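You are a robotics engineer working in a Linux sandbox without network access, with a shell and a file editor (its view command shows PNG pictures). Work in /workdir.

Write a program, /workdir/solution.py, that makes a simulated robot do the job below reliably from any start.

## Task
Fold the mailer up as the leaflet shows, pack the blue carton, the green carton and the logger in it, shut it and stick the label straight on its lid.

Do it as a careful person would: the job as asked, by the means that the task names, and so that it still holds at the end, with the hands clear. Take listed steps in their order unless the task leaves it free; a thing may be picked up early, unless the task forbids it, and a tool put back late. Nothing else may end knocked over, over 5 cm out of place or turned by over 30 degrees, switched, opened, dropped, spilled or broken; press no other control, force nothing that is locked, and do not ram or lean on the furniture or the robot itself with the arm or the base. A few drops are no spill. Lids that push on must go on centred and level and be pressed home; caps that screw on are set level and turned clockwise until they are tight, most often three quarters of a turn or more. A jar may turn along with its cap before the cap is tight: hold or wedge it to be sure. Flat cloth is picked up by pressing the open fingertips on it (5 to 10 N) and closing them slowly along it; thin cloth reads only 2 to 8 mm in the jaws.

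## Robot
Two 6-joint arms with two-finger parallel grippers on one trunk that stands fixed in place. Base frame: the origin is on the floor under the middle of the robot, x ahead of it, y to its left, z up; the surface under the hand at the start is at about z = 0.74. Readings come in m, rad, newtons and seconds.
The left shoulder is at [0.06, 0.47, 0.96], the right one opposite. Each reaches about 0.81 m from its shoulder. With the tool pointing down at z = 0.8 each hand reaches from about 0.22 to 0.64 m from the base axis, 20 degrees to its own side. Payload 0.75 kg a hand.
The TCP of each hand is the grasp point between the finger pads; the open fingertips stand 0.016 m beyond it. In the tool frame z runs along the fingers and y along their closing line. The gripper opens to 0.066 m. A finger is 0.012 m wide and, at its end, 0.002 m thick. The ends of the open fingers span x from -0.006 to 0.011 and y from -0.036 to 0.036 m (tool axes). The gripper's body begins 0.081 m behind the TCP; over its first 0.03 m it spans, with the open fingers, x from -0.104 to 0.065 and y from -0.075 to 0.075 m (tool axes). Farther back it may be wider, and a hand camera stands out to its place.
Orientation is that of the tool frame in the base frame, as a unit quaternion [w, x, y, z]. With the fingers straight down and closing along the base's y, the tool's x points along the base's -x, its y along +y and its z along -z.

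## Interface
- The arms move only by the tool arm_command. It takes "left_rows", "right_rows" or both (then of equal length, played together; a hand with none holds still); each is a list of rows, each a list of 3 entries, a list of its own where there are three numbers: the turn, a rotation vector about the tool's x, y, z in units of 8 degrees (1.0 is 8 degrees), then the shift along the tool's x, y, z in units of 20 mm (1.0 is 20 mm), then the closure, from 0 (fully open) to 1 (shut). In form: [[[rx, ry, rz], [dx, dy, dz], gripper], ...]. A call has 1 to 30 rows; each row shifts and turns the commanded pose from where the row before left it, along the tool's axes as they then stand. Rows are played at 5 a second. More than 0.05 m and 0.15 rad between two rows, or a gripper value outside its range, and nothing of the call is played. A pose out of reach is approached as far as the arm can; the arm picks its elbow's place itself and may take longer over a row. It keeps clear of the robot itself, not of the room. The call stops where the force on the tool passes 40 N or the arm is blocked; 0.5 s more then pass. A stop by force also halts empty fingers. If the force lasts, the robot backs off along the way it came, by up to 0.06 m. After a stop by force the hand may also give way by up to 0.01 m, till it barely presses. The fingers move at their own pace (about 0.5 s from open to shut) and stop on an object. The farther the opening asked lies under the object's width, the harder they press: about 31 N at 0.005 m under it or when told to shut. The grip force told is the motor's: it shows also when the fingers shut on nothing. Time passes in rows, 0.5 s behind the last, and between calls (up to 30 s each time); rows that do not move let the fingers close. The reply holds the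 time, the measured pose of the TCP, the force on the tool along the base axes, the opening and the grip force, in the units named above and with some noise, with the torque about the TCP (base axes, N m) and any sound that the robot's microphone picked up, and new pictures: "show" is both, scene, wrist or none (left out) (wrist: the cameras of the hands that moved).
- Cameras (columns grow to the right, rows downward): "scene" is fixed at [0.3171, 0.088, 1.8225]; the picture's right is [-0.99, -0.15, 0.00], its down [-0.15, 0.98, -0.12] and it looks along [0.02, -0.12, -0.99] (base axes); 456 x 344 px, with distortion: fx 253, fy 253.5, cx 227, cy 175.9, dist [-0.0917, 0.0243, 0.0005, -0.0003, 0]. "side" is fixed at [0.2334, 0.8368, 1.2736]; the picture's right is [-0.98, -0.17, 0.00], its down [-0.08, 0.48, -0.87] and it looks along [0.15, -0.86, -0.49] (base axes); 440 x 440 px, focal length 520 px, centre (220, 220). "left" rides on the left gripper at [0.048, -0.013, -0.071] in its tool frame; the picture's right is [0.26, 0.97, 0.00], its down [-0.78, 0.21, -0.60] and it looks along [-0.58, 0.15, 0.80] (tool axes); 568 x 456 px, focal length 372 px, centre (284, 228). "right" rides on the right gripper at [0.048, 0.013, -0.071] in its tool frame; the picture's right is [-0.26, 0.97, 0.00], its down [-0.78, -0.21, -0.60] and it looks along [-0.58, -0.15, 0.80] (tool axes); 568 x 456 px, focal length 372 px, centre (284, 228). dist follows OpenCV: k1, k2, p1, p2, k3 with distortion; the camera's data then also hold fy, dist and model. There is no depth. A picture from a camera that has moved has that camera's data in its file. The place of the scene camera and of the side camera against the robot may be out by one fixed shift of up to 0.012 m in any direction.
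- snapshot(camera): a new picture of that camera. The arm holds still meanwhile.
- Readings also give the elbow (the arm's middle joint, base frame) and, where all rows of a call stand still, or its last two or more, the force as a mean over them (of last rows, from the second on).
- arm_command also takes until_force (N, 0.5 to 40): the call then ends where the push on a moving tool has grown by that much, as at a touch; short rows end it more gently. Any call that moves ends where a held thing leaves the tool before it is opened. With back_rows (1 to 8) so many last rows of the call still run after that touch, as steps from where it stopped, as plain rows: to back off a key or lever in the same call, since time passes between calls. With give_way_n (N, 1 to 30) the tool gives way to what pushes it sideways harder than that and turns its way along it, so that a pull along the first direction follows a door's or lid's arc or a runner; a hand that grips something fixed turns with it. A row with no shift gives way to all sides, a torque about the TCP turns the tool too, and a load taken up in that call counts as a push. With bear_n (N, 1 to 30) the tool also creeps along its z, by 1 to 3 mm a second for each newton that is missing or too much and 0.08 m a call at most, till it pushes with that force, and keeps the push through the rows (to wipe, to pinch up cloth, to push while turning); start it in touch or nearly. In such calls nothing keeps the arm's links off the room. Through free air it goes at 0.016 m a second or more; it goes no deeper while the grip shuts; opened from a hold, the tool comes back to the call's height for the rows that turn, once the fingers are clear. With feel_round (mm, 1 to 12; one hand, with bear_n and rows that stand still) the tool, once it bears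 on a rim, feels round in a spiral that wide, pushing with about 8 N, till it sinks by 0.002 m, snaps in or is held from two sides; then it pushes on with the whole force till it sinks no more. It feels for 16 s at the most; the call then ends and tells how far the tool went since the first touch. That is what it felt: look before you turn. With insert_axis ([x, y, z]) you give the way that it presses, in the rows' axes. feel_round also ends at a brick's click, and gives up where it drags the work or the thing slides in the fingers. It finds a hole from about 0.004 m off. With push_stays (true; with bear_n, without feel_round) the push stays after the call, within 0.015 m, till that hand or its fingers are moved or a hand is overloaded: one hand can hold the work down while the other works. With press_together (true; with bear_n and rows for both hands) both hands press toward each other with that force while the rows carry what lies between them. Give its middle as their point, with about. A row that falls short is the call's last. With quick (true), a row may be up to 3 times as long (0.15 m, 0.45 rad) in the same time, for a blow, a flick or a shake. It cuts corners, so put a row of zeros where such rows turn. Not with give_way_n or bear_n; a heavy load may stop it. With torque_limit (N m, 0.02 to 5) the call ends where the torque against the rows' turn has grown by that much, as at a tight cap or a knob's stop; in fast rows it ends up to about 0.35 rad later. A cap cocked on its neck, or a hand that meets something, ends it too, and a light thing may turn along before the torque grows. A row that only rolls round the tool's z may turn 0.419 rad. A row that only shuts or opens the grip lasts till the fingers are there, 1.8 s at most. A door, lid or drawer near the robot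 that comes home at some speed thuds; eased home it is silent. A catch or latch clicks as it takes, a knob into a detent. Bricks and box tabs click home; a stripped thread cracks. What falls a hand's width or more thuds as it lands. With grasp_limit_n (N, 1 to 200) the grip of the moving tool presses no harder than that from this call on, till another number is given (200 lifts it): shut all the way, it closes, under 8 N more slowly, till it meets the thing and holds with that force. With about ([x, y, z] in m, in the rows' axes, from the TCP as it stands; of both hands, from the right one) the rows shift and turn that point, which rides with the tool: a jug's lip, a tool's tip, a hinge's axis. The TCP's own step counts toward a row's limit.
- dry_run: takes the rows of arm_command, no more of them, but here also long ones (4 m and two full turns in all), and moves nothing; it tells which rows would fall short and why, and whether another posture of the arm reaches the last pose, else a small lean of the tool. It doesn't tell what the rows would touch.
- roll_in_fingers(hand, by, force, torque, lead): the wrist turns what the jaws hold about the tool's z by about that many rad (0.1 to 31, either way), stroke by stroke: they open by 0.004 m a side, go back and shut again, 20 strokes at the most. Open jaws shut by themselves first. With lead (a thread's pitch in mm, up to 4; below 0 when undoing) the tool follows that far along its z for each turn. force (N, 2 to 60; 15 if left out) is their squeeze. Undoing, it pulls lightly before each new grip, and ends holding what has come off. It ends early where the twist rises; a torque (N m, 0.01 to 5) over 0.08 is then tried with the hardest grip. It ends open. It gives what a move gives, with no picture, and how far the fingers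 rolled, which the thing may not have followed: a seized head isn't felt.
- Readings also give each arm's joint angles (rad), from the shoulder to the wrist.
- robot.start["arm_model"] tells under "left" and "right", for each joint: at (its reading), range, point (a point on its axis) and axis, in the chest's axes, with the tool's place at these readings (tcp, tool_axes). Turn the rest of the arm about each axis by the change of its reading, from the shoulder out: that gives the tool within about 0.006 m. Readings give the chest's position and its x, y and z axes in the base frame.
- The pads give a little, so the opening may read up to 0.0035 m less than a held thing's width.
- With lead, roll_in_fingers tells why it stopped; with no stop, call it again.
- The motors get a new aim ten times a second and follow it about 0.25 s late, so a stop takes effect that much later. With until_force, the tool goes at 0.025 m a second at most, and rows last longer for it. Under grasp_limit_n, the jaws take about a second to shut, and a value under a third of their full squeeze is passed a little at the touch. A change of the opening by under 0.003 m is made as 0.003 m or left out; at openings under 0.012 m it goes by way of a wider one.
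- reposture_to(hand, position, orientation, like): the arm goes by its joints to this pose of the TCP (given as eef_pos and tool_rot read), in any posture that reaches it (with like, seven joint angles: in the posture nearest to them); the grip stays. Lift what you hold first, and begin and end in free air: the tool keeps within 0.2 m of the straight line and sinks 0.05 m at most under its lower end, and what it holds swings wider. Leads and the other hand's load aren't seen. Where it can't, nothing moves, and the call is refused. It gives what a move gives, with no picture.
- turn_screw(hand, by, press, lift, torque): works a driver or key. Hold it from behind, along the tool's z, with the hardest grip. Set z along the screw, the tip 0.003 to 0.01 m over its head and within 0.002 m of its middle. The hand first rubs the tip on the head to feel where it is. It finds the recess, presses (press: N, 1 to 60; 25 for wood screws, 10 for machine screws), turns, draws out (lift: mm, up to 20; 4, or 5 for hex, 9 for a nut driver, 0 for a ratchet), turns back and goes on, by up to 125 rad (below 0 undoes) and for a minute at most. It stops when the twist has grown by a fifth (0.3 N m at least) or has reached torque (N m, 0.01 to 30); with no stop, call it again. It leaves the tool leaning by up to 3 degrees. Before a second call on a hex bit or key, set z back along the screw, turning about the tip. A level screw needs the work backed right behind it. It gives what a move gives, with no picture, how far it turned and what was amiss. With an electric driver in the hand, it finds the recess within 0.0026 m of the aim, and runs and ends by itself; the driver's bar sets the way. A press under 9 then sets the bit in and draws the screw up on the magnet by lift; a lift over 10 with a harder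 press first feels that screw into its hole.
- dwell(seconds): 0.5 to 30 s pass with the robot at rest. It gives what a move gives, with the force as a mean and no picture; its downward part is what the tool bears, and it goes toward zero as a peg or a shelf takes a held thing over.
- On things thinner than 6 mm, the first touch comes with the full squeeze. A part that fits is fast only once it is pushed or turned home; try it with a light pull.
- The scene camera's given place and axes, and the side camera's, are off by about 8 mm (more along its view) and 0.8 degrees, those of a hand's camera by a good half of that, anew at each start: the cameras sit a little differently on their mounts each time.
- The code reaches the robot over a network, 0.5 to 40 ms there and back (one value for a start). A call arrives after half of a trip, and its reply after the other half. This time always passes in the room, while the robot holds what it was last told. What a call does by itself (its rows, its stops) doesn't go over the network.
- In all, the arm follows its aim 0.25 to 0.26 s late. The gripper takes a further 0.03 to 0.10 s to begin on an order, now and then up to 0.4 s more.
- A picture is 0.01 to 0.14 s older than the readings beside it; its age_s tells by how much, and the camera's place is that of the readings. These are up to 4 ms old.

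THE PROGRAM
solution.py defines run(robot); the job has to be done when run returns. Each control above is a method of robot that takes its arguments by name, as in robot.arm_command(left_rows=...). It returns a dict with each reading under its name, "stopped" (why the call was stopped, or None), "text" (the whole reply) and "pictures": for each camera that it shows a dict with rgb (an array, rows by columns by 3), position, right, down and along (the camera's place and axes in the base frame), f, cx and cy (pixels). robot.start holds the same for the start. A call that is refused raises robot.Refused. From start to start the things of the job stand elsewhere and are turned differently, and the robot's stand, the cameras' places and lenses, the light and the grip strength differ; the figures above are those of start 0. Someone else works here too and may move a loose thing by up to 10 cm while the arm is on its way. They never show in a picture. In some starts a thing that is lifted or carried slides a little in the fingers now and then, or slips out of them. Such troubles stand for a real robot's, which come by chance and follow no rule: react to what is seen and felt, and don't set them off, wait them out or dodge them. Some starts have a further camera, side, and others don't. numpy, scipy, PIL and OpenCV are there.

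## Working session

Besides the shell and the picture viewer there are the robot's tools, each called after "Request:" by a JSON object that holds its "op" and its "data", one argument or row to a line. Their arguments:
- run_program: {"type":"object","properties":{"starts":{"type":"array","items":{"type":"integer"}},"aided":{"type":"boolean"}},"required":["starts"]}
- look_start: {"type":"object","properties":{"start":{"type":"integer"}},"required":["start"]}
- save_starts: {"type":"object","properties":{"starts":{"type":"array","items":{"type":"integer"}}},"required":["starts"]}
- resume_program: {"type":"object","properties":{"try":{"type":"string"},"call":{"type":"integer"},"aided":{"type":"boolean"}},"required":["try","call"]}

Start 0 reads:
time_s: 0.0
left_eef_pos: [0.3012, 0.1862, 1.0789]
left_tool_rot: [-0.004, 0.002, 1.0, 0.006]
left_wrist_force: [-0.4, 0.2, 0.7]
left_moment: [-0.01, 0.0, 0.02]
left_gripper_width: 0.066
left_gripper_force: 0.0
left_joint angles: [0.867, 0.056, 0.0, 1.44, 0.0, 1.662, 0.864]
left_elbow: [0.1091, 0.412, 1.256]
right_eef_pos: [0.284, -0.0483, 1.0618]
right_tool_rot: [-0.003, -0.003, 1.0, -0.007]
right_wrist_force: [0.7, -0.2, 0.3]
right_moment: [-0.03, -0.03, 0.02]
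right_gripper_width: 0.066
right_gripper_force: 0.1
right_joint angles: [1.082, 0.461, 0.0, 0.911, 0.0, 1.785, 1.077]
right_elbow: [0.1469, -0.3049, 1.202]
chest position: [-0.0001, 0.0001, 0.96]
chest axes: [[1.0, -0.0004, 0.0], [0.0004, 1.0, 0.0], [0.0, 0.0, 1.0]]
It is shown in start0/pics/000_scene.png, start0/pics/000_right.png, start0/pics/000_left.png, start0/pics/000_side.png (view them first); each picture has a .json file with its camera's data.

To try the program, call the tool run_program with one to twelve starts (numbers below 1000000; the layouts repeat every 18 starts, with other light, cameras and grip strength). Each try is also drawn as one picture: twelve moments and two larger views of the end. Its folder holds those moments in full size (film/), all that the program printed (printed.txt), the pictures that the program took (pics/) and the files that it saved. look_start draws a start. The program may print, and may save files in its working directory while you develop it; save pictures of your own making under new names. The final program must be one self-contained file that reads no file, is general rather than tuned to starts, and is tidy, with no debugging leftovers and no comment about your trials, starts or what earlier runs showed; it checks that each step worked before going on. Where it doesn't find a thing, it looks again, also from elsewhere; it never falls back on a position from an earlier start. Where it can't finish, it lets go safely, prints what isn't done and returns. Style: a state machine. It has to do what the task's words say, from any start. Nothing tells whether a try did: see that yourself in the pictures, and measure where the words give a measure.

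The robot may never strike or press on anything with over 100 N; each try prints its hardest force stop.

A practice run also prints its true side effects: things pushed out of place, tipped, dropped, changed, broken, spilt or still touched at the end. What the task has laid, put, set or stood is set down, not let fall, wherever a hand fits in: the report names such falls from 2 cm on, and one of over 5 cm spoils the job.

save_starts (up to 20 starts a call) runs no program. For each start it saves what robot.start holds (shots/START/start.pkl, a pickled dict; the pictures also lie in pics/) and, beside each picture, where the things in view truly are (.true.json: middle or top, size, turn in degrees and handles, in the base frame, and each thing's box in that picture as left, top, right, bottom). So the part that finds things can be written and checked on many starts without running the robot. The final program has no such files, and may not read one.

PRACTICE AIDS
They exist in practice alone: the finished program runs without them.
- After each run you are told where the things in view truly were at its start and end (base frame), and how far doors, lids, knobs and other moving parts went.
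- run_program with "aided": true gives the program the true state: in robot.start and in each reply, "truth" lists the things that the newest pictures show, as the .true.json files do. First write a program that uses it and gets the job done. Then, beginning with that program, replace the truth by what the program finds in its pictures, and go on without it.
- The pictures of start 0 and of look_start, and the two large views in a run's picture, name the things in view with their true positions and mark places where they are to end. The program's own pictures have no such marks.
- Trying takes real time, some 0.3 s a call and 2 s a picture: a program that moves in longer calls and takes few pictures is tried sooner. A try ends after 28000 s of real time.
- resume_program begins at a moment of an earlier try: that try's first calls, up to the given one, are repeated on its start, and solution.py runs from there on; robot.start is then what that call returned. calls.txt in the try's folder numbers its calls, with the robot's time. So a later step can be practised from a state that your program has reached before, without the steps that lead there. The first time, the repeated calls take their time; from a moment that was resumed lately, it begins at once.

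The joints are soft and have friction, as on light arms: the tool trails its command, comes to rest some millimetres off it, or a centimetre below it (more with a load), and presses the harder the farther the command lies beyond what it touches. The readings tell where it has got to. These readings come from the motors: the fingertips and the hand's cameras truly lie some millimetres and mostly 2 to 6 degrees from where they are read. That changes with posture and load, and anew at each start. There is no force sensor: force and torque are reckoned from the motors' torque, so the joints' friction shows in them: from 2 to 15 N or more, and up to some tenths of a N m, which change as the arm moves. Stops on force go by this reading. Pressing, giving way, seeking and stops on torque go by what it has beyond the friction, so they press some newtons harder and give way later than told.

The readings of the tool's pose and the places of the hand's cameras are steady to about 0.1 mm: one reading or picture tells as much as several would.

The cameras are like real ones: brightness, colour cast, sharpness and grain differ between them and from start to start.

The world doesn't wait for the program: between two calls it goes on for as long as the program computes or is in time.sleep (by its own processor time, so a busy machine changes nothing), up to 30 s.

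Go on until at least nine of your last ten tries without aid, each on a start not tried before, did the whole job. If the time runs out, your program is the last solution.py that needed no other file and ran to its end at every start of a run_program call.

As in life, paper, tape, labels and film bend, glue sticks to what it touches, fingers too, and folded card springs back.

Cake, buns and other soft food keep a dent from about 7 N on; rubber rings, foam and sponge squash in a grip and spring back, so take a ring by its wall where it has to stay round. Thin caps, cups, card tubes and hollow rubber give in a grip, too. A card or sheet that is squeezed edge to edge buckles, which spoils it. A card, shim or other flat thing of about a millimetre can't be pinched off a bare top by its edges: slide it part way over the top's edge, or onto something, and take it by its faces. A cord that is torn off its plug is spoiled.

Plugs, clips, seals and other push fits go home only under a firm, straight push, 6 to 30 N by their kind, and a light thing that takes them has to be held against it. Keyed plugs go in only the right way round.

```bash
cd /workdir; ls -laR . | head -50; cat start0/pics/*.json; nproc; free -g; python3 -V
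```

```text
.:
total 16
drwxr-xr-x  4 agent agent 4096 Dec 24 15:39 .
drwxr-xr-x 22 root  root  4096 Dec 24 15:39 ..
drwxr-xr-x  2 agent agent 4096 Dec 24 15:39 pics
drwxr-xr-x  3 agent agent 4096 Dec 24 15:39 start0

./pics:
total 8
drwxr-xr-x 2 agent agent 4096 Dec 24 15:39 .
drwxr-xr-x 4 agent agent 4096 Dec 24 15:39 ..

./start0:
total 12
drwxr-xr-x 3 agent agent 4096 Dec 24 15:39 .
drwxr-xr-x 4 agent agent 4096 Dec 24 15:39 ..
drwxr-xr-x 2 agent agent 4096 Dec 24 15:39 pics

./start0/pics:
total 1224
drwxr-xr-x 2 agent agent   4096 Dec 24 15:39 .
drwxr-xr-x 3 agent agent   4096 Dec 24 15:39 ..
-rw-r--r-- 1 agent agent    196 Jan  1  1970 000_left.json
-rw-r--r-- 1 agent agent 330051 Jan  1  1970 000_left.png
-rw-r--r-- 1 agent agent    199 Jan  1  1970 000_right.json
-rw-r--r-- 1 agent agent 317772 Jan  1  1970 000_right.png
-rw-r--r-- 1 agent agent    277 Jan  1  1970 000_scene.json
-rw-r--r-- 1 agent agent 259728 Jan  1  1970 000_scene.png
-rw-r--r-- 1 agent agent    198 Jan  1  1970 000_side.json
-rw-r--r-- 1 agent agent 312785 Jan  1  1970 000_side.png
{"position": [0.2535, 0.1727, 1.1507], "right": [-0.2534, 0.9672, 0.0147], "down": [0.782, 0.1959, 0.5917], "along": [0.5695, 0.1615, -0.806], "f": 372.5, "cx": 284.0, "cy": 228.0, "age_s": 0.034}{"position": [0.2364, -0.0347, 1.1313], "right": [0.251, 0.9679, -0.015], "down": [0.7814, -0.1934, 0.5933], "along": [0.5714, -0.1607, -0.8048], "f": 372.5, "cx": 284.0, "cy": 228.0, "age_s": 0.018}{"position": [0.3171, 0.088, 1.8225], "right": [-0.9882, -0.1533, 0.0], "down": [-0.1523, 0.9814, -0.1168], "along": [0.0179, -0.1154, -0.9932], "f": 253.0, "cx": 227.0, "cy": 175.9, "fy": 253.5, "dist": [-0.0917, 0.0243, 0.0005, -0.0003, 0], "model": "radial", "age_s": 0.065}{"position": [0.2334, 0.8368, 1.2736], "right": [-0.9849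, -0.173, 0.0], "down": [-0.0848, 0.4824, -0.8718], "along": [0.1509, -0.8587, -0.4898], "f": 520.4, "cx": 220.0, "cy": 220.0, "age_s": 0.077}2
               total        used        free      shared  buff/cache   available
Mem:               3           0           3           0           0           3
Swap:              0           0           0
Python 3.13.15
```

View /workdir/start0/pics/000_scene.png

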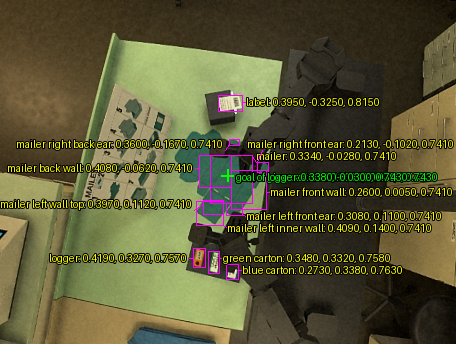

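View /workdir/start0/pics/000_right.png

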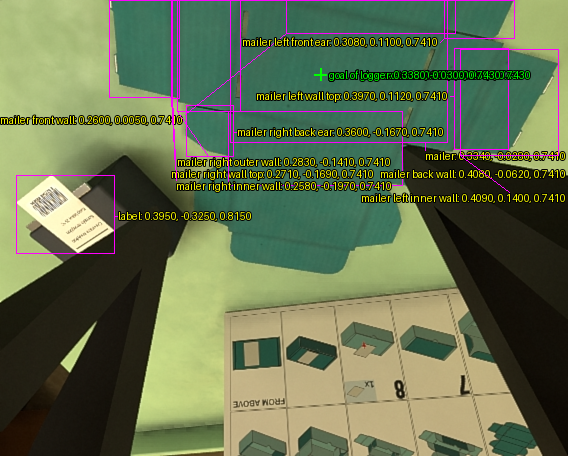

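View /workdir/start0/pics/000_left.png

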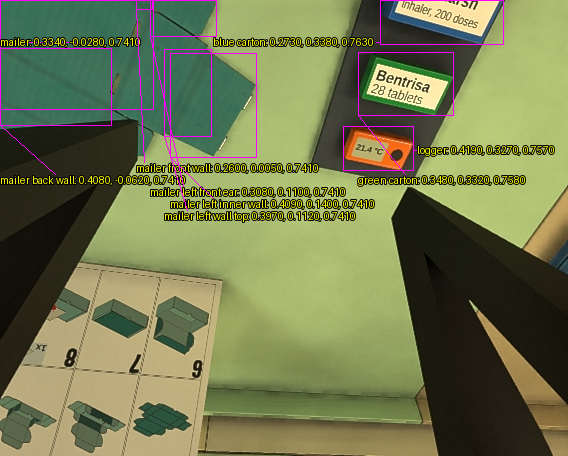

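View /workdir/start0/pics/000_side.png

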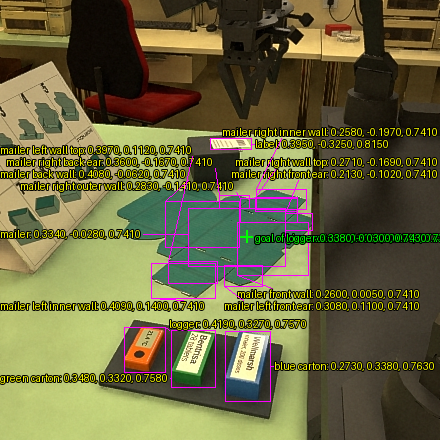

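Request:
{"op": "save_starts", "data": {
  "starts": [0,1,2,3,4,5,6,7,8,9,10,11,12,13,14,15,16,17]
}}

```text
shots/0: start.pkl, pics/000_scene.true.json, pics/000_right.true.json, pics/000_left.true.json, pics/000_side.true.json
shots/1: start.pkl, pics/000_scene.true.json, pics/000_right.true.json, pics/000_left.true.json, pics/000_side.true.json
shots/2: start.pkl, pics/000_scene.true.json, pics/000_right.true.json, pics/000_left.true.json, pics/000_side.true.json
shots/3: start.pkl, pics/000_scene.true.json, pics/000_right.true.json, pics/000_left.true.json, pics/000_side.true.json
shots/4: start.pkl, pics/000_scene.true.json, pics/000_right.true.json, pics/000_left.true.json, pics/000_side.true.json
shots/5: start.pkl, pics/000_scene.true.json, pics/000_right.true.json, pics/000_left.true.json, pics/000_side.true.json
shots/6: start.pkl, pics/000_scene.true.json, pics/000_right.true.json, pics/000_left.true.json, pics/000_side.true.json
shots/7: start.pkl, pics/000_scene.true.json, pics/000_right.true.json, pics/000_left.true.json, pics/000_side.true.json
shots/8: start.pkl, pics/000_scene.true.json, pics/000_right.true.json, pics/000_left.true.json, pics/000_side.true.json
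shots/9: start.pkl, pics/000_scene.true.json, pics/000_right.true.json, pics/000_left.true.json, pics/000_side.true.json
shots/10: start.pkl, pics/000_scene.true.json, pics/000_right.true.json, pics/000_left.true.json, pics/000_side.true.json
shots/11: start.pkl, pics/000_scene.true.json, pics/000_right.true.json, pics/000_left.true.json, pics/000_side.true.json
shots/12: start.pkl, pics/000_scene.true.json, pics/000_right.true.json, pics/000_left.true.json, pics/000_side.true.json
shots/13: start.pkl, pics/000_scene.true.json, pics/000_right.true.json, pics/000_left.true.json, pics/000_side.true.json
shots/14: start.pkl, pics/000_scene.true.json, pics/000_right.true.json, pics/000_left.true.json, pics/000_side.true.json
shots/15: start.pkl, pics/000_scene.true.json, pics/000_right.true.json, pics/000_left.true.json, pics/000_side.true.json
shots/16: start.pkl, pics/000_scene.true.json, pics/000_right.true.json, pics/000_left.true.json, pics/000_side.true.json
shots/17: start.pkl, pics/000_scene.true.json, pics/000_right.true.json, pics/000_left.true.json, pics/000_side.true.json
```

```bash
cd /workdir; ls shots/0 shots/0/pics; cat shots/0/pics/000_scene.true.json; echo; python3 -c "
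import pickle
d=pickle.load(open('shots/0/start.pkl','rb'))
for k,v in d.items():
    if k=='pictures':
        for c,p in v.items(): print(c,{a:(b if a!='rgb' else b.shape) for a,b in p.items()})
    else: print(k,':',v)
"; pip list 2>/dev/null
```

```text
shots/0:
pics
start.pkl

shots/0/pics:
000_left.json
000_left.png
000_left.true.json
000_right.json
000_right.png
000_right.true.json
000_scene.json
000_scene.png
000_scene.true.json
000_side.json
000_side.png
000_side.true.json
{"time_s": 0.0, "things": [{"name": "mailer", "centre": [0.334, -0.028, 0.741], "size": [0.191, 0.108, 0.003], "yaw": -114.0, "tilt": 0, "foot_top_z": [0.74, 0.743], "box": [210, 155, 252, 203]}, {"name": "blue carton", "centre": [0.273, 0.338, 0.763], "size": [0.092, 0.044, 0.03], "yaw": 86.0, "tilt": 0, "foot_top_z": [0.748, 0.778], "box": [226, 264, 238, 279]}, {"name": "mailer inside", "top": [0.338, -0.03, 0.743], "size": [0.147, 0.081], "yaw": -114.0}, {"name": "green carton", "centre": [0.348, 0.332, 0.758], "size": [0.082, 0.04, 0.02], "yaw": 86.0, "tilt": 0, "foot_top_z": [0.748, 0.768], "box": [208, 251, 219, 273]}, {"name": "logger", "centre": [0.419, 0.327, 0.757], "size": [0.07, 0.036, 0.018], "yaw": 86.0, "tilt": 0, "foot_top_z": [0.748, 0.766], "box": [193, 248, 205, 267]}, {"name": "label", "centre": [0.395, -0.325, 0.815], "size": [0.06, 0.09, 0.0], "yaw": -70.0, "tilt": 0, "foot_top_z": [0.814, 0.816], "box": [218, 95, 242, 111]}, {"name": "mailer front wall", "centre": [0.26, 0.005, 0.741], "moves": "turns", "axis": [0.41, 0.91, 0.0], "pivot": [0.285, -0.006, 0.741], "now": 0.0, "shut_open": [90.0, 0.0], "box": [231, 170, 266, 209]}, {"name": "mailer right outer wall", "centre": [0.283, -0.141, 0.741], "moves": "turns", "axis": [-0.91, 0.41, 0.0], "pivot": [0.295, -0.116, 0.741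], "now": -0.0, "shut_open": [90.0, 0.0]}, {"name": "mailer right front ear", "centre": [0.213, -0.102, 0.741], "handles": [[0.209, -0.12, 0.741]], "moves": "turns", "axis": [-0.91, 0.41, 0.0], "pivot": [0.221, -0.079, 0.741], "now": -0.0, "shut_open": [90.0, 0.0], "box": [257, 162, 268, 172]}, {"name": "mailer right wall top", "centre": [0.271, -0.169, 0.741], "moves": "turns", "axis": [-0.91, 0.41, 0.0], "pivot": [0.272, -0.166, 0.741], "now": 0.0, "shut_open": [90.0, 0.0]}, {"name": "mailer back wall", "centre": [0.408, -0.062, 0.741], "moves": "turns", "axis": [-0.41, -0.91, 0.0], "pivot": [0.383, -0.051, 0.741], "now": -0.0, "shut_open": [90.0, 0.0], "box": [199, 155, 231, 187]}, {"name": "mailer left front ear", "centre": [0.308, 0.11, 0.741], "handles": [[0.319, 0.125, 0.741]], "moves": "turns", "axis": [0.91, -0.41, 0.0], "pivot": [0.297, 0.09, 0.741], "now": -0.0, "shut_open": [90.0, 0.0], "box": [226, 203, 242, 215]}, {"name": "mailer right back ear", "centre": [0.36, -0.167, 0.741], "handles": [[0.348, -0.182, 0.741]], "moves": "turns", "axis": [-0.91, 0.41, 0.0], "pivot": [0.371, -0.146, 0.741], "now": 0.0, "shut_open": [90.0, 0.0], "box": [229, 139, 239, 145]}, {"name": "mailer right inner wall", "centre": [0.258, -0.197, 0.741], "handles": [[0.25, -0.215, 0.741]], "moves": "turns", "axis": [-0.91, 0.41, 0.0], "pivot": [0.269, -0.172, 0.741], "now": 0.0, "shut_open": [90.0, 0.0]}, {"name": "mailer left inner wall", "centre": [0.409, 0.14, 0.741], "handles": [[0.417, 0.158, 0.741]], "moves": "turns", "axis": [0.91, -0.41, 0.0], "pivot": [0.398, 0.115, 0.741], "now": 0.0, "shut_open": [90.0, 0.0], "box": [196, 201, 223, 225]}, {"name": "mailer left wall top", "centre": [0.397, 0.112, 0.741], "moves": "turns", "axis": [0.91, -0.41, 0.0], "pivot": [0.396, 0.109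, 0.741], "now": 0.0, "shut_open": [90.0, 0.0], "box": [203, 200, 223, 214]}]}
stopped : None
text : time_s: 0.0
left_eef_pos: [0.3012, 0.1862, 1.0789]
left_tool_rot: [-0.004, 0.002, 1.0, 0.006]
left_wrist_force: [-0.4, 0.2, 0.7]
left_moment: [-0.01, 0.0, 0.02]
left_gripper_width: 0.066
left_gripper_force: 0.0
left_joint angles: [0.867, 0.056, 0.0, 1.44, 0.0, 1.662, 0.864]
left_elbow: [0.1091, 0.412, 1.256]
right_eef_pos: [0.284, -0.0483, 1.0618]
right_tool_rot: [-0.003, -0.003, 1.0, -0.007]
right_wrist_force: [0.7, -0.2, 0.3]
right_moment: [-0.03, -0.03, 0.02]
right_gripper_width: 0.066
right_gripper_force: 0.1
right_joint angles: [1.082, 0.461, 0.0, 0.911, 0.0, 1.785, 1.077]
right_elbow: [0.1469, -0.3049, 1.202]
chest position: [-0.0001, 0.0001, 0.96]
chest axes: [[1.0, -0.0004, 0.0], [0.0004, 1.0, 0.0], [0.0, 0.0, 1.0]]
time_s : 0.0
left_eef_pos : [0.3012, 0.1862, 1.0789]
left_tool_rot : [-0.004, 0.002, 1.0, 0.006]
left_wrist_force : [-0.4, 0.2, 0.7]
left_moment : [-0.01, 0.0, 0.02]
left_gripper_width : 0.066
left_gripper_force : 0.0
left_joint angles : [0.867, 0.056, 0.0, 1.44, 0.0, 1.662, 0.864]
left_elbow : [0.1091, 0.412, 1.256]
right_eef_pos : [0.284, -0.0483, 1.0618]
right_tool_rot : [-0.003, -0.003, 1.0, -0.007]
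right_wrist_force : [0.7, -0.2, 0.3]
right_moment : [-0.03, -0.03, 0.02]
right_gripper_width : 0.066
right_gripper_force : 0.1
right_joint angles : [1.082, 0.461, 0.0, 0.911, 0.0, 1.785, 1.077]
right_elbow : [0.1469, -0.3049, 1.202]
chest position : [-0.0001, 0.0001, 0.96]
chest axes : [[1.0, -0.0004, 0.0], [0.0004, 1.0, 0.0], [0.0, 0.0, 1.0]]
scene {'position': array([0.3171, 0.088 , 1.8225]), 'right': array([-0.9882, -0.1533,  0.    ]), 'down': array([-0.1523,  0.9814, -0.1168]), 'along': array([ 0.0179, -0.1154, -0.9932]), 'f': 253.0, 'cx': 227.0, 'cy': 175.9, 'fy': 253.5, 'dist': array([-0.0917,  0.0243,  0.0005, -0.0003,  0.    ]), 'model': 'radial', 'age_s': 0.065, 'rgb': (344, 456, 3)}
right {'position': array([ 0.2364, -0.0347,  1.1313]), 'right': array([ 0.251 ,  0.9679, -0.015 ]), 'down': array([ 0.7814, -0.1934,  0.5933]), 'along': array([ 0.5714, -0.1607, -0.8048]), 'f': 372.5, 'cx': 284.0, 'cy': 228.0, 'age_s': 0.018, 'rgb': (456, 568, 3)}
left {'position': array([0.2535, 0.1727, 1.1507]), 'right': array([-0.2534,  0.9672,  0.0147]), 'down': array([0.782 , 0.1959, 0.5917]), 'along': array([ 0.5695,  0.1615, -0.806 ]), 'f': 372.5, 'cx': 284.0, 'cy': 228.0, 'age_s': 0.034, 'rgb': (456, 568, 3)}
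side {'position': array([0.2334, 0.8368, 1.2736]), 'right': array([-0.9849, -0.173 ,  0.    ]), 'down': array([-0.0848,  0.4824, -0.8718]), 'along': array([ 0.1509, -0.8587, -0.4898]), 'f': 520.4, 'cx': 220.0, 'cy': 220.0, 'age_s': 0.077, 'rgb': (440, 440, 3)}
arm_model : {'left': {'at': [0.86708, 0.05585, 0.0, 1.4399, -0.00017, 1.66103, 0.86341], 'range': [[-3.05433, 3.05433], [-1.81514, 1.22173], [0.0, 0.0], [0.03491, 3.10669], [-3.05433, 3.05433], [-1.8326, 2.19911], [-3.05433, 3.05433]], 'point': [[0.06, 0.47, -0.048], [0.06, 0.47, 0.0], [0.06, 0.47, 0.0], [0.1093, 0.4119, 0.2962], [0.2384, 0.2598, 0.3112], [0.3029, 0.1838, 0.3187], [0.3019, 0.185, 0.214]], 'axis': [[0.0, 0.0, -1.0], [0.7624, 0.6471, 0.0], [0.0, 0.0, 0.0], [0.7624, 0.6471, 0.0], [-0.6453, 0.7603, -0.0749], [0.7624, 0.6471, 0.0002], [0.0097, -0.0116, 0.9999]], 'slides': [False, False, False, False, False, False, False], 'tcp': [0.3011, 0.1861, 0.119], 'tool_axes': [[-1.0, 0.0028, 0.0089], [0.0029, 0.9999, 0.0116], [-0.0089, 0.0116, -0.9999]]}, 'right': {'at': [1.0828, 0.46059, 0.0, 0.91159, -0.00017, 1.78565, 1.07704], 'range': [[-3.05433, 3.05433], [-1.81514, 1.22173], [0.0, 0.0], [0.03491, 3.10669], [-3.05433, 3.05433], [-1.8326, 2.19911], [-3.05433, 3.05433]], 'point': [[0.06, -0.47, -0.0481], [0.06, -0.47, 0.0], [0.06, -0.47, 0.0], [0.1475, -0.3051, 0.2423], [0.2395, -0.1319, 0.2817], [0.2855, -0.0453, 0.3014], [0.2847, -0.0469, 0.1967]], 'axis': [[0.0, 0.0, 1.0], [-0.8832, 0.4689, 0.0], [0.0, 0.0, 0.0], [-0.8832, 0.4689, 0.0], [0.4597, 0.8659, 0.1973], [-0.8832, 0.4689, -0.0001], [-0.0075, -0.0145, -0.9999]], 'slides': [False, False, False, False, False, False, False], 'tcp': [0.284, -0.0482, 0.1017], 'tool_axes': [[-1.0, -0.0048, 0.0068], [-0.0049, 0.9999, -0.0144], [-0.0068, -0.0145, -0.9999]]}}
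```

```bash
cd /workdir; mkdir -p v; python3 -c "
from PIL import Image
import pickle
d=pickle.load(open('shots/0/start.pkl','rb'))
ims=[Image.fromarray(d['pictures'][c]['rgb']) for c in ['scene','side','right','left']]
W=Image.new('RGB',(1704,1400))
W.paste(ims[0].resize((912,688),Image.LANCZOS),(0,0))
W.paste(ims[1].resize((700,700),Image.LANCZOS),(920,0))
W.paste(ims[2].resize((852,684),Image.LANCZOS).rotate(180),(852,710))
W.paste(ims[3].resize((852,684),Image.LANCZOS).rotate(180),(0,710))
W.save('v/a.png')
import json,glob
for s in range(18):
    T={}
    for f in glob.glob(f'shots/{s}/pics/*.true.json'):
        for t in json.load(open(f))['things']: T[t['name']]=t
    print(s,[ (n[:6],T[n].get('centre'),T[n].get('size'),T[n].get('yaw')) for n in ['mailer','blue carton','green carton','logger','label'] if n in T])
    if s==0: print(list(T))
"
```

```text
0 [('mailer', [0.334, -0.028, 0.741], [0.191, 0.108, 0.003], -114.0), ('blue c', [0.273, 0.338, 0.763], [0.092, 0.044, 0.03], 86.0), ('green ', [0.348, 0.332, 0.758], [0.082, 0.04, 0.02], 86.0), ('logger', [0.419, 0.327, 0.757], [0.07, 0.036, 0.018], 86.0), ('label', [0.395, -0.325, 0.815], [0.06, 0.09, 0.0], -70.0)]
['mailer', 'blue carton', 'mailer inside', 'green carton', 'logger', 'label', 'mailer front wall', 'mailer right outer wall', 'mailer right front ear', 'mailer right wall top', 'mailer back wall', 'mailer left front ear', 'mailer right back ear', 'mailer right inner wall', 'mailer left inner wall', 'mailer left wall top']
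1 [('mailer', [0.327, 0.029, 0.741], [0.191, 0.108, 0.003], -128.0), ('blue c', [0.304, 0.342, 0.763], [0.092, 0.044, 0.03], 98.0), ('green ', [0.378, 0.353, 0.758], [0.082, 0.04, 0.02], 98.0), ('logger', [0.449, 0.364, 0.757], [0.07, 0.036, 0.018], 98.0), ('label', [0.306, -0.38, 0.815], [0.06, 0.09, 0.0], -72.0)]
2 [('mailer', [0.353, 0.07, 0.741], [0.191, 0.108, 0.003], -92.0), ('blue c', [0.359, 0.452, 0.763], [0.092, 0.044, 0.03], 73.0), ('green ', [0.431, 0.429, 0.758], [0.082, 0.04, 0.02], 73.0), ('logger', [0.499, 0.408, 0.757], [0.07, 0.036, 0.018], 73.0), ('label', [0.416, -0.32, 0.815], [0.06, 0.09, 0.0], -66.0)]
3 [('mailer', [0.365, -0.015, 0.741], [0.191, 0.108, 0.003], -117.0), ('blue c', [0.33, 0.344, 0.763], [0.092, 0.044, 0.03], 72.0), ('green ', [0.401, 0.32, 0.758], [0.082, 0.04, 0.02], 72.0), ('logger', [0.469, 0.298, 0.757], [0.07, 0.036, 0.018], 72.0), ('label', [0.451, -0.387, 0.815], [0.06, 0.09, 0.0], -75.0)]
4 [('mailer', [0.324, -0.04, 0.741], [0.191, 0.108, 0.003], -126.0), ('blue c', [0.389, 0.283, 0.763], [0.092, 0.044, 0.03], -174.0), ('green ', [0.381, 0.357, 0.758], [0.082, 0.04, 0.02], -174.0), ('logger', [0.373, 0.429, 0.757], [0.07, 0.036, 0.018], -174.0), ('label', [0.337, -0.311, 0.815], [0.06, 0.09, 0.0], -104.0)]
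5 [('mailer', [0.283, 0.015, 0.741], [0.191, 0.108, 0.003], -90.0), ('blue c', [0.377, 0.322, 0.763], [0.092, 0.044, 0.03], -94.0), ('green ', [0.303, 0.328, 0.758], [0.082, 0.04, 0.02], -94.0), ('logger', [0.231, 0.334, 0.757], [0.07, 0.036, 0.018], -94.0), ('label', [0.35, -0.379, 0.815], [0.06, 0.09, 0.0], -61.0)]
6 [('mailer', [0.331, 0.071, 0.741], [0.191, 0.108, 0.003], -90.0), ('blue c', [0.397, 0.484, 0.763], [0.092, 0.044, 0.03], 32.0), ('green ', [0.436, 0.42, 0.758], [0.082, 0.04, 0.02], 32.0), ('logger', [0.474, 0.359, 0.757], [0.07, 0.036, 0.018], 32.0), ('label', [0.39, -0.273, 0.815], [0.06, 0.09, 0.0], -80.0)]
7 [('mailer', [0.339, -0.003, 0.741], [0.191, 0.108, 0.003], -82.0), ('blue c', [0.424, 0.422, 0.763], [0.092, 0.044, 0.03], -21.0), ('green ', [0.397, 0.352, 0.758], [0.082, 0.04, 0.02], -21.0), ('logger', [0.372, 0.285, 0.757], [0.07, 0.036, 0.018], -21.0), ('label', [0.378, -0.356, 0.815], [0.06, 0.09, 0.0], -75.0)]
8 [('mailer', [0.273, 0.053, 0.741], [0.191, 0.108, 0.003], -121.0), ('blue c', [0.412, 0.4, 0.763], [0.092, 0.044, 0.03], -69.0), ('green ', [0.342, 0.373, 0.758], [0.082, 0.04, 0.02], -69.0), ('logger', [0.275, 0.347, 0.757], [0.07, 0.036, 0.018], -69.0), ('label', [0.293, -0.31, 0.815], [0.06, 0.09, 0.0], -89.0)]
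9 [('mailer', [0.372, 0.025, 0.741], [0.191, 0.108, 0.003], -102.0), ('blue c', [0.514, 0.404, 0.763], [0.092, 0.044, 0.03], -105.0), ('green ', [0.442, 0.423, 0.758], [0.082, 0.04, 0.02], -105.0), ('logger', [0.372, 0.442, 0.757], [0.07, 0.036, 0.018], -105.0), ('label', [0.361, -0.253, 0.815], [0.06, 0.09, 0.0], -118.0)]
10 [('mailer', [0.258, 0.022, 0.741], [0.191, 0.108, 0.003], -75.0), ('blue c', [0.256, 0.35, 0.763], [0.092, 0.044, 0.03], 116.0), ('green ', [0.324, 0.382, 0.758], [0.082, 0.04, 0.02], 116.0), ('logger', [0.389, 0.413, 0.757], [0.07, 0.036, 0.018], 116.0), ('label', [0.335, -0.298, 0.815], [0.06, 0.09, 0.0], -75.0)]
11 [('mailer', [0.32, -0.01, 0.741], [0.191, 0.108, 0.003], -107.0), ('blue c', [0.381, 0.427, 0.763], [0.092, 0.044, 0.03], -19.0), ('green ', [0.357, 0.357, 0.758], [0.082, 0.04, 0.02], -19.0), ('logger', [0.333, 0.289, 0.757], [0.07, 0.036, 0.018], -19.0), ('label', [0.404, -0.356, 0.815], [0.06, 0.09, 0.0], -81.0)]
12 [('mailer', [0.333, 0.111, 0.741], [0.191, 0.108, 0.003], -89.0), ('blue c', [0.468, 0.421, 0.763], [0.092, 0.044, 0.03], -97.0), ('green ', [0.394, 0.43, 0.758], [0.082, 0.04, 0.02], -97.0), ('logger', [0.322, 0.439, 0.757], [0.07, 0.036, 0.018], -97.0), ('label', [0.388, -0.255, 0.815], [0.06, 0.09, 0.0], -101.0)]
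13 [('mailer', [0.385, 0.016, 0.741], [0.191, 0.108, 0.003], -56.0), ('blue c', [0.476, 0.333, 0.763], [0.092, 0.044, 0.03], -105.0), ('green ', [0.404, 0.353, 0.758], [0.082, 0.04, 0.02], -105.0), ('logger', [0.334, 0.372, 0.757], [0.07, 0.036, 0.018], -105.0), ('label', [0.353, -0.304, 0.815], [0.06, 0.09, 0.0], -97.0)]
14 [('mailer', [0.339, 0.022, 0.741], [0.191, 0.108, 0.003], -69.0), ('blue c', [0.332, 0.458, 0.763], [0.092, 0.044, 0.03], 11.0), ('green ', [0.346, 0.384, 0.758], [0.082, 0.04, 0.02], 11.0), ('logger', [0.36, 0.313, 0.757], [0.07, 0.036, 0.018], 11.0), ('label', [0.392, -0.294, 0.815], [0.06, 0.09, 0.0], -119.0)]
15 [('mailer', [0.28, -0.017, 0.741], [0.191, 0.108, 0.003], -74.0), ('blue c', [0.365, 0.426, 0.763], [0.092, 0.044, 0.03], -43.0), ('green ', [0.314, 0.371, 0.758], [0.082, 0.04, 0.02], -43.0), ('logger', [0.265, 0.319, 0.757], [0.07, 0.036, 0.018], -43.0), ('label', [0.301, -0.357, 0.815], [0.06, 0.09, 0.0], -89.0)]
16 [('mailer', [0.319, -0.008, 0.741], [0.191, 0.108, 0.003], -102.0), ('blue c', [0.329, 0.358, 0.763], [0.092, 0.044, 0.03], 71.0), ('green ', [0.4, 0.334, 0.758], [0.082, 0.04, 0.02], 71.0), ('logger', [0.468, 0.311, 0.757], [0.07, 0.036, 0.018], 71.0), ('label', [0.363, -0.378, 0.815], [0.06, 0.09, 0.0], -87.0)]
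17 [('mailer', [0.34, 0.048, 0.741], [0.191, 0.108, 0.003], -90.0), ('blue c', [0.439, 0.474, 0.763], [0.092, 0.044, 0.03], -26.0), ('green ', [0.406, 0.407, 0.758], [0.082, 0.04, 0.02], -26.0), ('logger', [0.374, 0.342, 0.757], [0.07, 0.036, 0.018], -26.0), ('label', [0.359, -0.316, 0.815], [0.06, 0.09, 0.0], -83.0)]
```

View /workdir/v/a.png

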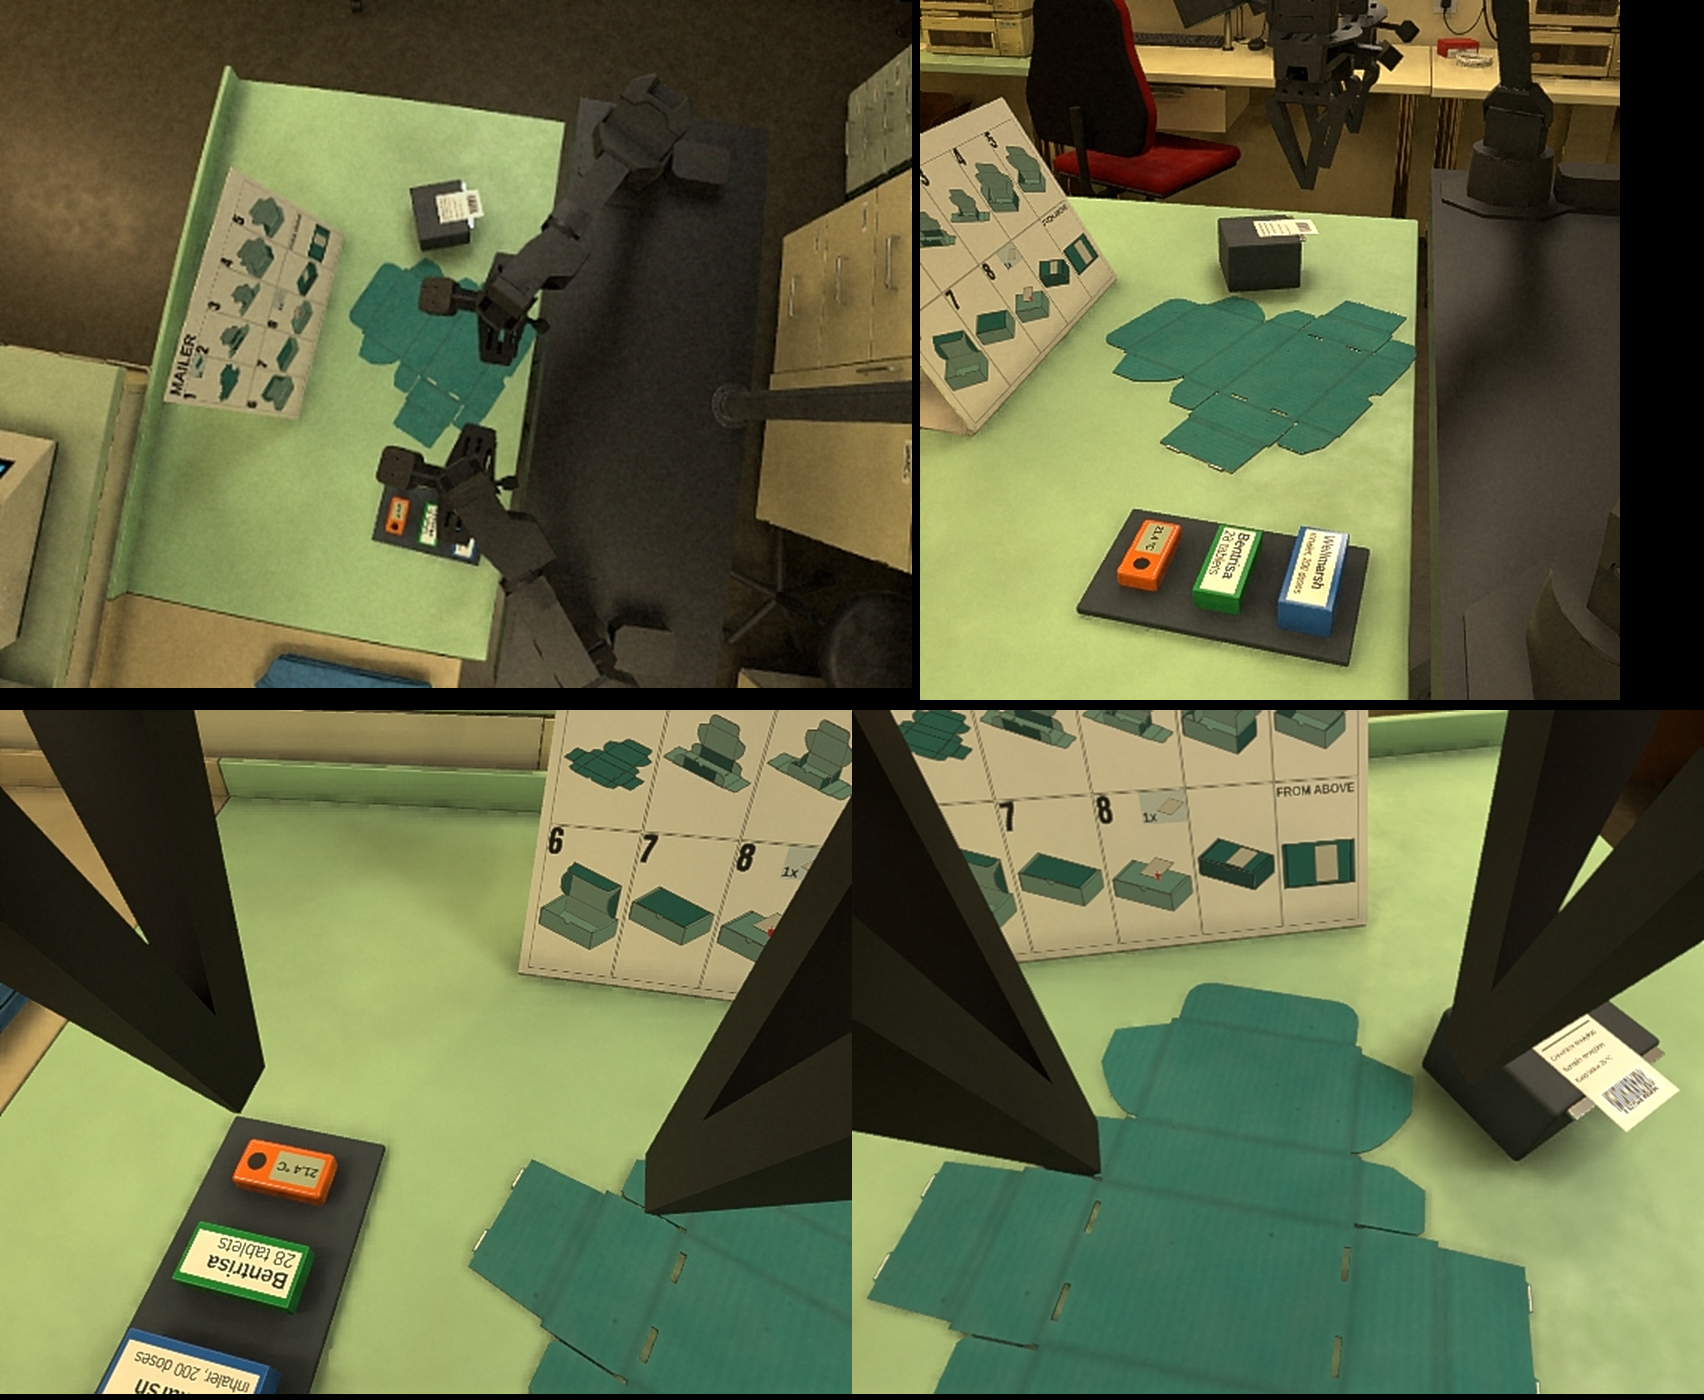

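```bash
cd /workdir; python3 -c "
from PIL import Image
import pickle
W=Image.new('RGB',(456*4,344*5))
for s in range(18):
    d=pickle.load(open(f'shots/{s}/start.pkl','rb'))
    print(s,list(d['pictures']),d['pictures']['scene']['rgb'].shape,d['pictures']['scene']['position'],d['pictures']['scene']['f'],d['pictures']['left']['rgb'].shape,d['pictures']['left']['f'],'dist' in d['pictures']['left'],d['left_eef_pos'],d['right_eef_pos'],d['chest position'],d['arm_model']['left']['point'][1])
    W.paste(Image.fromarray(d['pictures']['scene']['rgb']),((s%4)*456,(s//4)*344))
W.save('v/a.png')
"
```

```text
0 ['scene', 'right', 'left', 'side'] (344, 456, 3) [0.3171 0.088  1.8225] 253.0 (456, 568, 3) 372.5 False [0.3012, 0.1862, 1.0789] [0.284, -0.0483, 1.0618] [-0.0001, 0.0001, 0.96] [0.06, 0.47, 0.0]
1 ['scene', 'right', 'left', 'side'] (344, 456, 3) [0.1191 0.1674 1.8411] 281.9 (456, 568, 3) 372.5 False [0.4237, 0.3451, 0.9896] [0.3499, -0.0421, 1.0005] [-0.0, 0.0001, 0.96] [0.06, 0.47, 0.0]
2 ['scene', 'right', 'left', 'side'] (344, 456, 3) [0.1128 0.3868 2.1193] 425.6 (456, 568, 3) 372.5 False [0.3658, 0.315, 1.0302] [0.2873, 0.003, 0.948] [0.0, -0.0, 0.9599] [0.06, 0.47, 0.0]
3 ['scene', 'right', 'left', 'side'] (344, 456, 3) [ 0.7032 -0.0462  1.8142] 357.9 (456, 568, 3) 372.5 False [0.3111, 0.1693, 1.0787] [0.287, -0.0325, 1.0763] [0.0001, 0.0, 0.9598] [0.06, 0.47, 0.0]
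4 ['scene', 'right', 'left', 'side'] (344, 456, 3) [0.0437 0.2096 1.7449] 294.9 (456, 568, 3) 372.5 False [0.3423, 0.2857, 1.0798] [0.2875, -0.0304, 1.0793] [0.0, 0.0001, 0.96] [0.06, 0.47, 0.0]
5 ['scene', 'right', 'left', 'side'] (344, 456, 3) [0.0816 0.007  1.8017] 314.3 (456, 568, 3) 372.5 False [0.4452, 0.4041, 0.9857] [0.3477, -0.055, 0.9702] [0.0001, 0.0, 0.9601] [0.06, 0.47, 0.0]
6 ['scene', 'right', 'left', 'side'] (344, 456, 3) [0.2295 0.0499 1.8439] 348.5 (456, 568, 3) 372.5 False [0.3407, 0.4043, 1.0293] [0.2879, -0.0192, 1.0578] [-0.0, 0.0, 0.96] [0.06, 0.47, 0.0]
7 ['scene', 'right', 'left', 'side'] (344, 456, 3) [ 0.1965 -0.0561  1.8369] 353.1 (456, 568, 3) 372.5 False [0.423, 0.3106, 1.0278] [0.3464, -0.0637, 1.0032] [-0.0001, -0.0001, 0.9599] [0.06, 0.47, 0.0]
8 ['scene', 'right', 'left', 'side'] (344, 456, 3) [0.1533 0.155  1.8292] 303.0 (456, 568, 3) 372.5 False [0.332, 0.3547, 1.0019] [0.2886, 0.0082, 1.0502] [0.0, 0.0001, 0.96] [0.06, 0.47, 0.0]
9 ['scene', 'right', 'left', 'side'] (344, 456, 3) [0.1308 0.3189 2.1501] 425.6 (456, 568, 3) 372.5 False [0.3901, 0.3235, 0.9852] [0.2883, 0.0035, 1.0028] [0.0001, 0.0, 0.9599] [0.06, 0.47, 0.0]
10 ['scene', 'right', 'left', 'side'] (344, 456, 3) [0.1788 0.3806 1.7429] 288.9 (456, 568, 3) 372.5 False [0.3746, 0.3415, 1.0031] [0.2874, 0.0044, 0.9485] [-0.0001, -0.0001, 0.9601] [0.06, 0.47, 0.0]
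11 ['scene', 'right', 'left', 'side'] (344, 456, 3) [ 0.2397 -0.0744  1.8248] 334.2 (456, 568, 3) 372.5 False [0.4066, 0.2879, 1.0489] [0.2879, -0.0088, 1.0133] [0.0002, -0.0001, 0.9599] [0.06, 0.47, 0.0]
12 ['scene', 'right', 'left', 'side'] (344, 456, 3) [-0.018   0.2036  2.1306] 413.3 (456, 568, 3) 372.5 False [0.3382, 0.4684, 1.0032] [0.2867, 0.0212, 0.948] [0.0, 0.0002, 0.96] [0.06, 0.47, 0.0]
13 ['scene', 'right', 'left', 'side'] (344, 456, 3) [0.2849 0.111  1.8471] 259.2 (456, 568, 3) 372.5 False [0.3829, 0.3467, 1.0031] [0.2834, -0.0547, 1.0401] [-0.0001, 0.0001, 0.96] [0.06, 0.47, 0.0]
14 ['scene', 'right', 'left', 'side'] (344, 456, 3) [ 0.0321 -0.0966  2.13  ] 425.6 (456, 568, 3) 372.5 False [0.327, 0.35, 1.0139] [0.3524, 0.004, 0.989] [-0.0001, -0.0, 0.96] [0.06, 0.47, 0.0]
15 ['scene', 'right', 'left', 'side'] (344, 456, 3) [0.1183 0.2834 1.7877] 257.2 (456, 568, 3) 372.5 False [0.3545, 0.3283, 1.0495] [0.351, -0.0263, 0.9737] [-0.0002, 0.0001, 0.9601] [0.06, 0.47, 0.0]
16 ['scene', 'right', 'left', 'side'] (344, 456, 3) [ 0.2609 -0.1747  1.8392] 286.5 (456, 568, 3) 372.5 False [0.3407, 0.2415, 1.0746] [0.2835, -0.0542, 1.0406] [0.0001, -0.0, 0.9601] [0.06, 0.47, 0.0]
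17 ['scene', 'right', 'left', 'side'] (344, 456, 3) [0.0364 0.0511 1.7676] 332.2 (456, 568, 3) 372.5 False [0.316, 0.2739, 1.0724] [0.2875, 0.0033, 0.9481] [0.0002, 0.0, 0.9601] [0.06, 0.47, 0.0]
```

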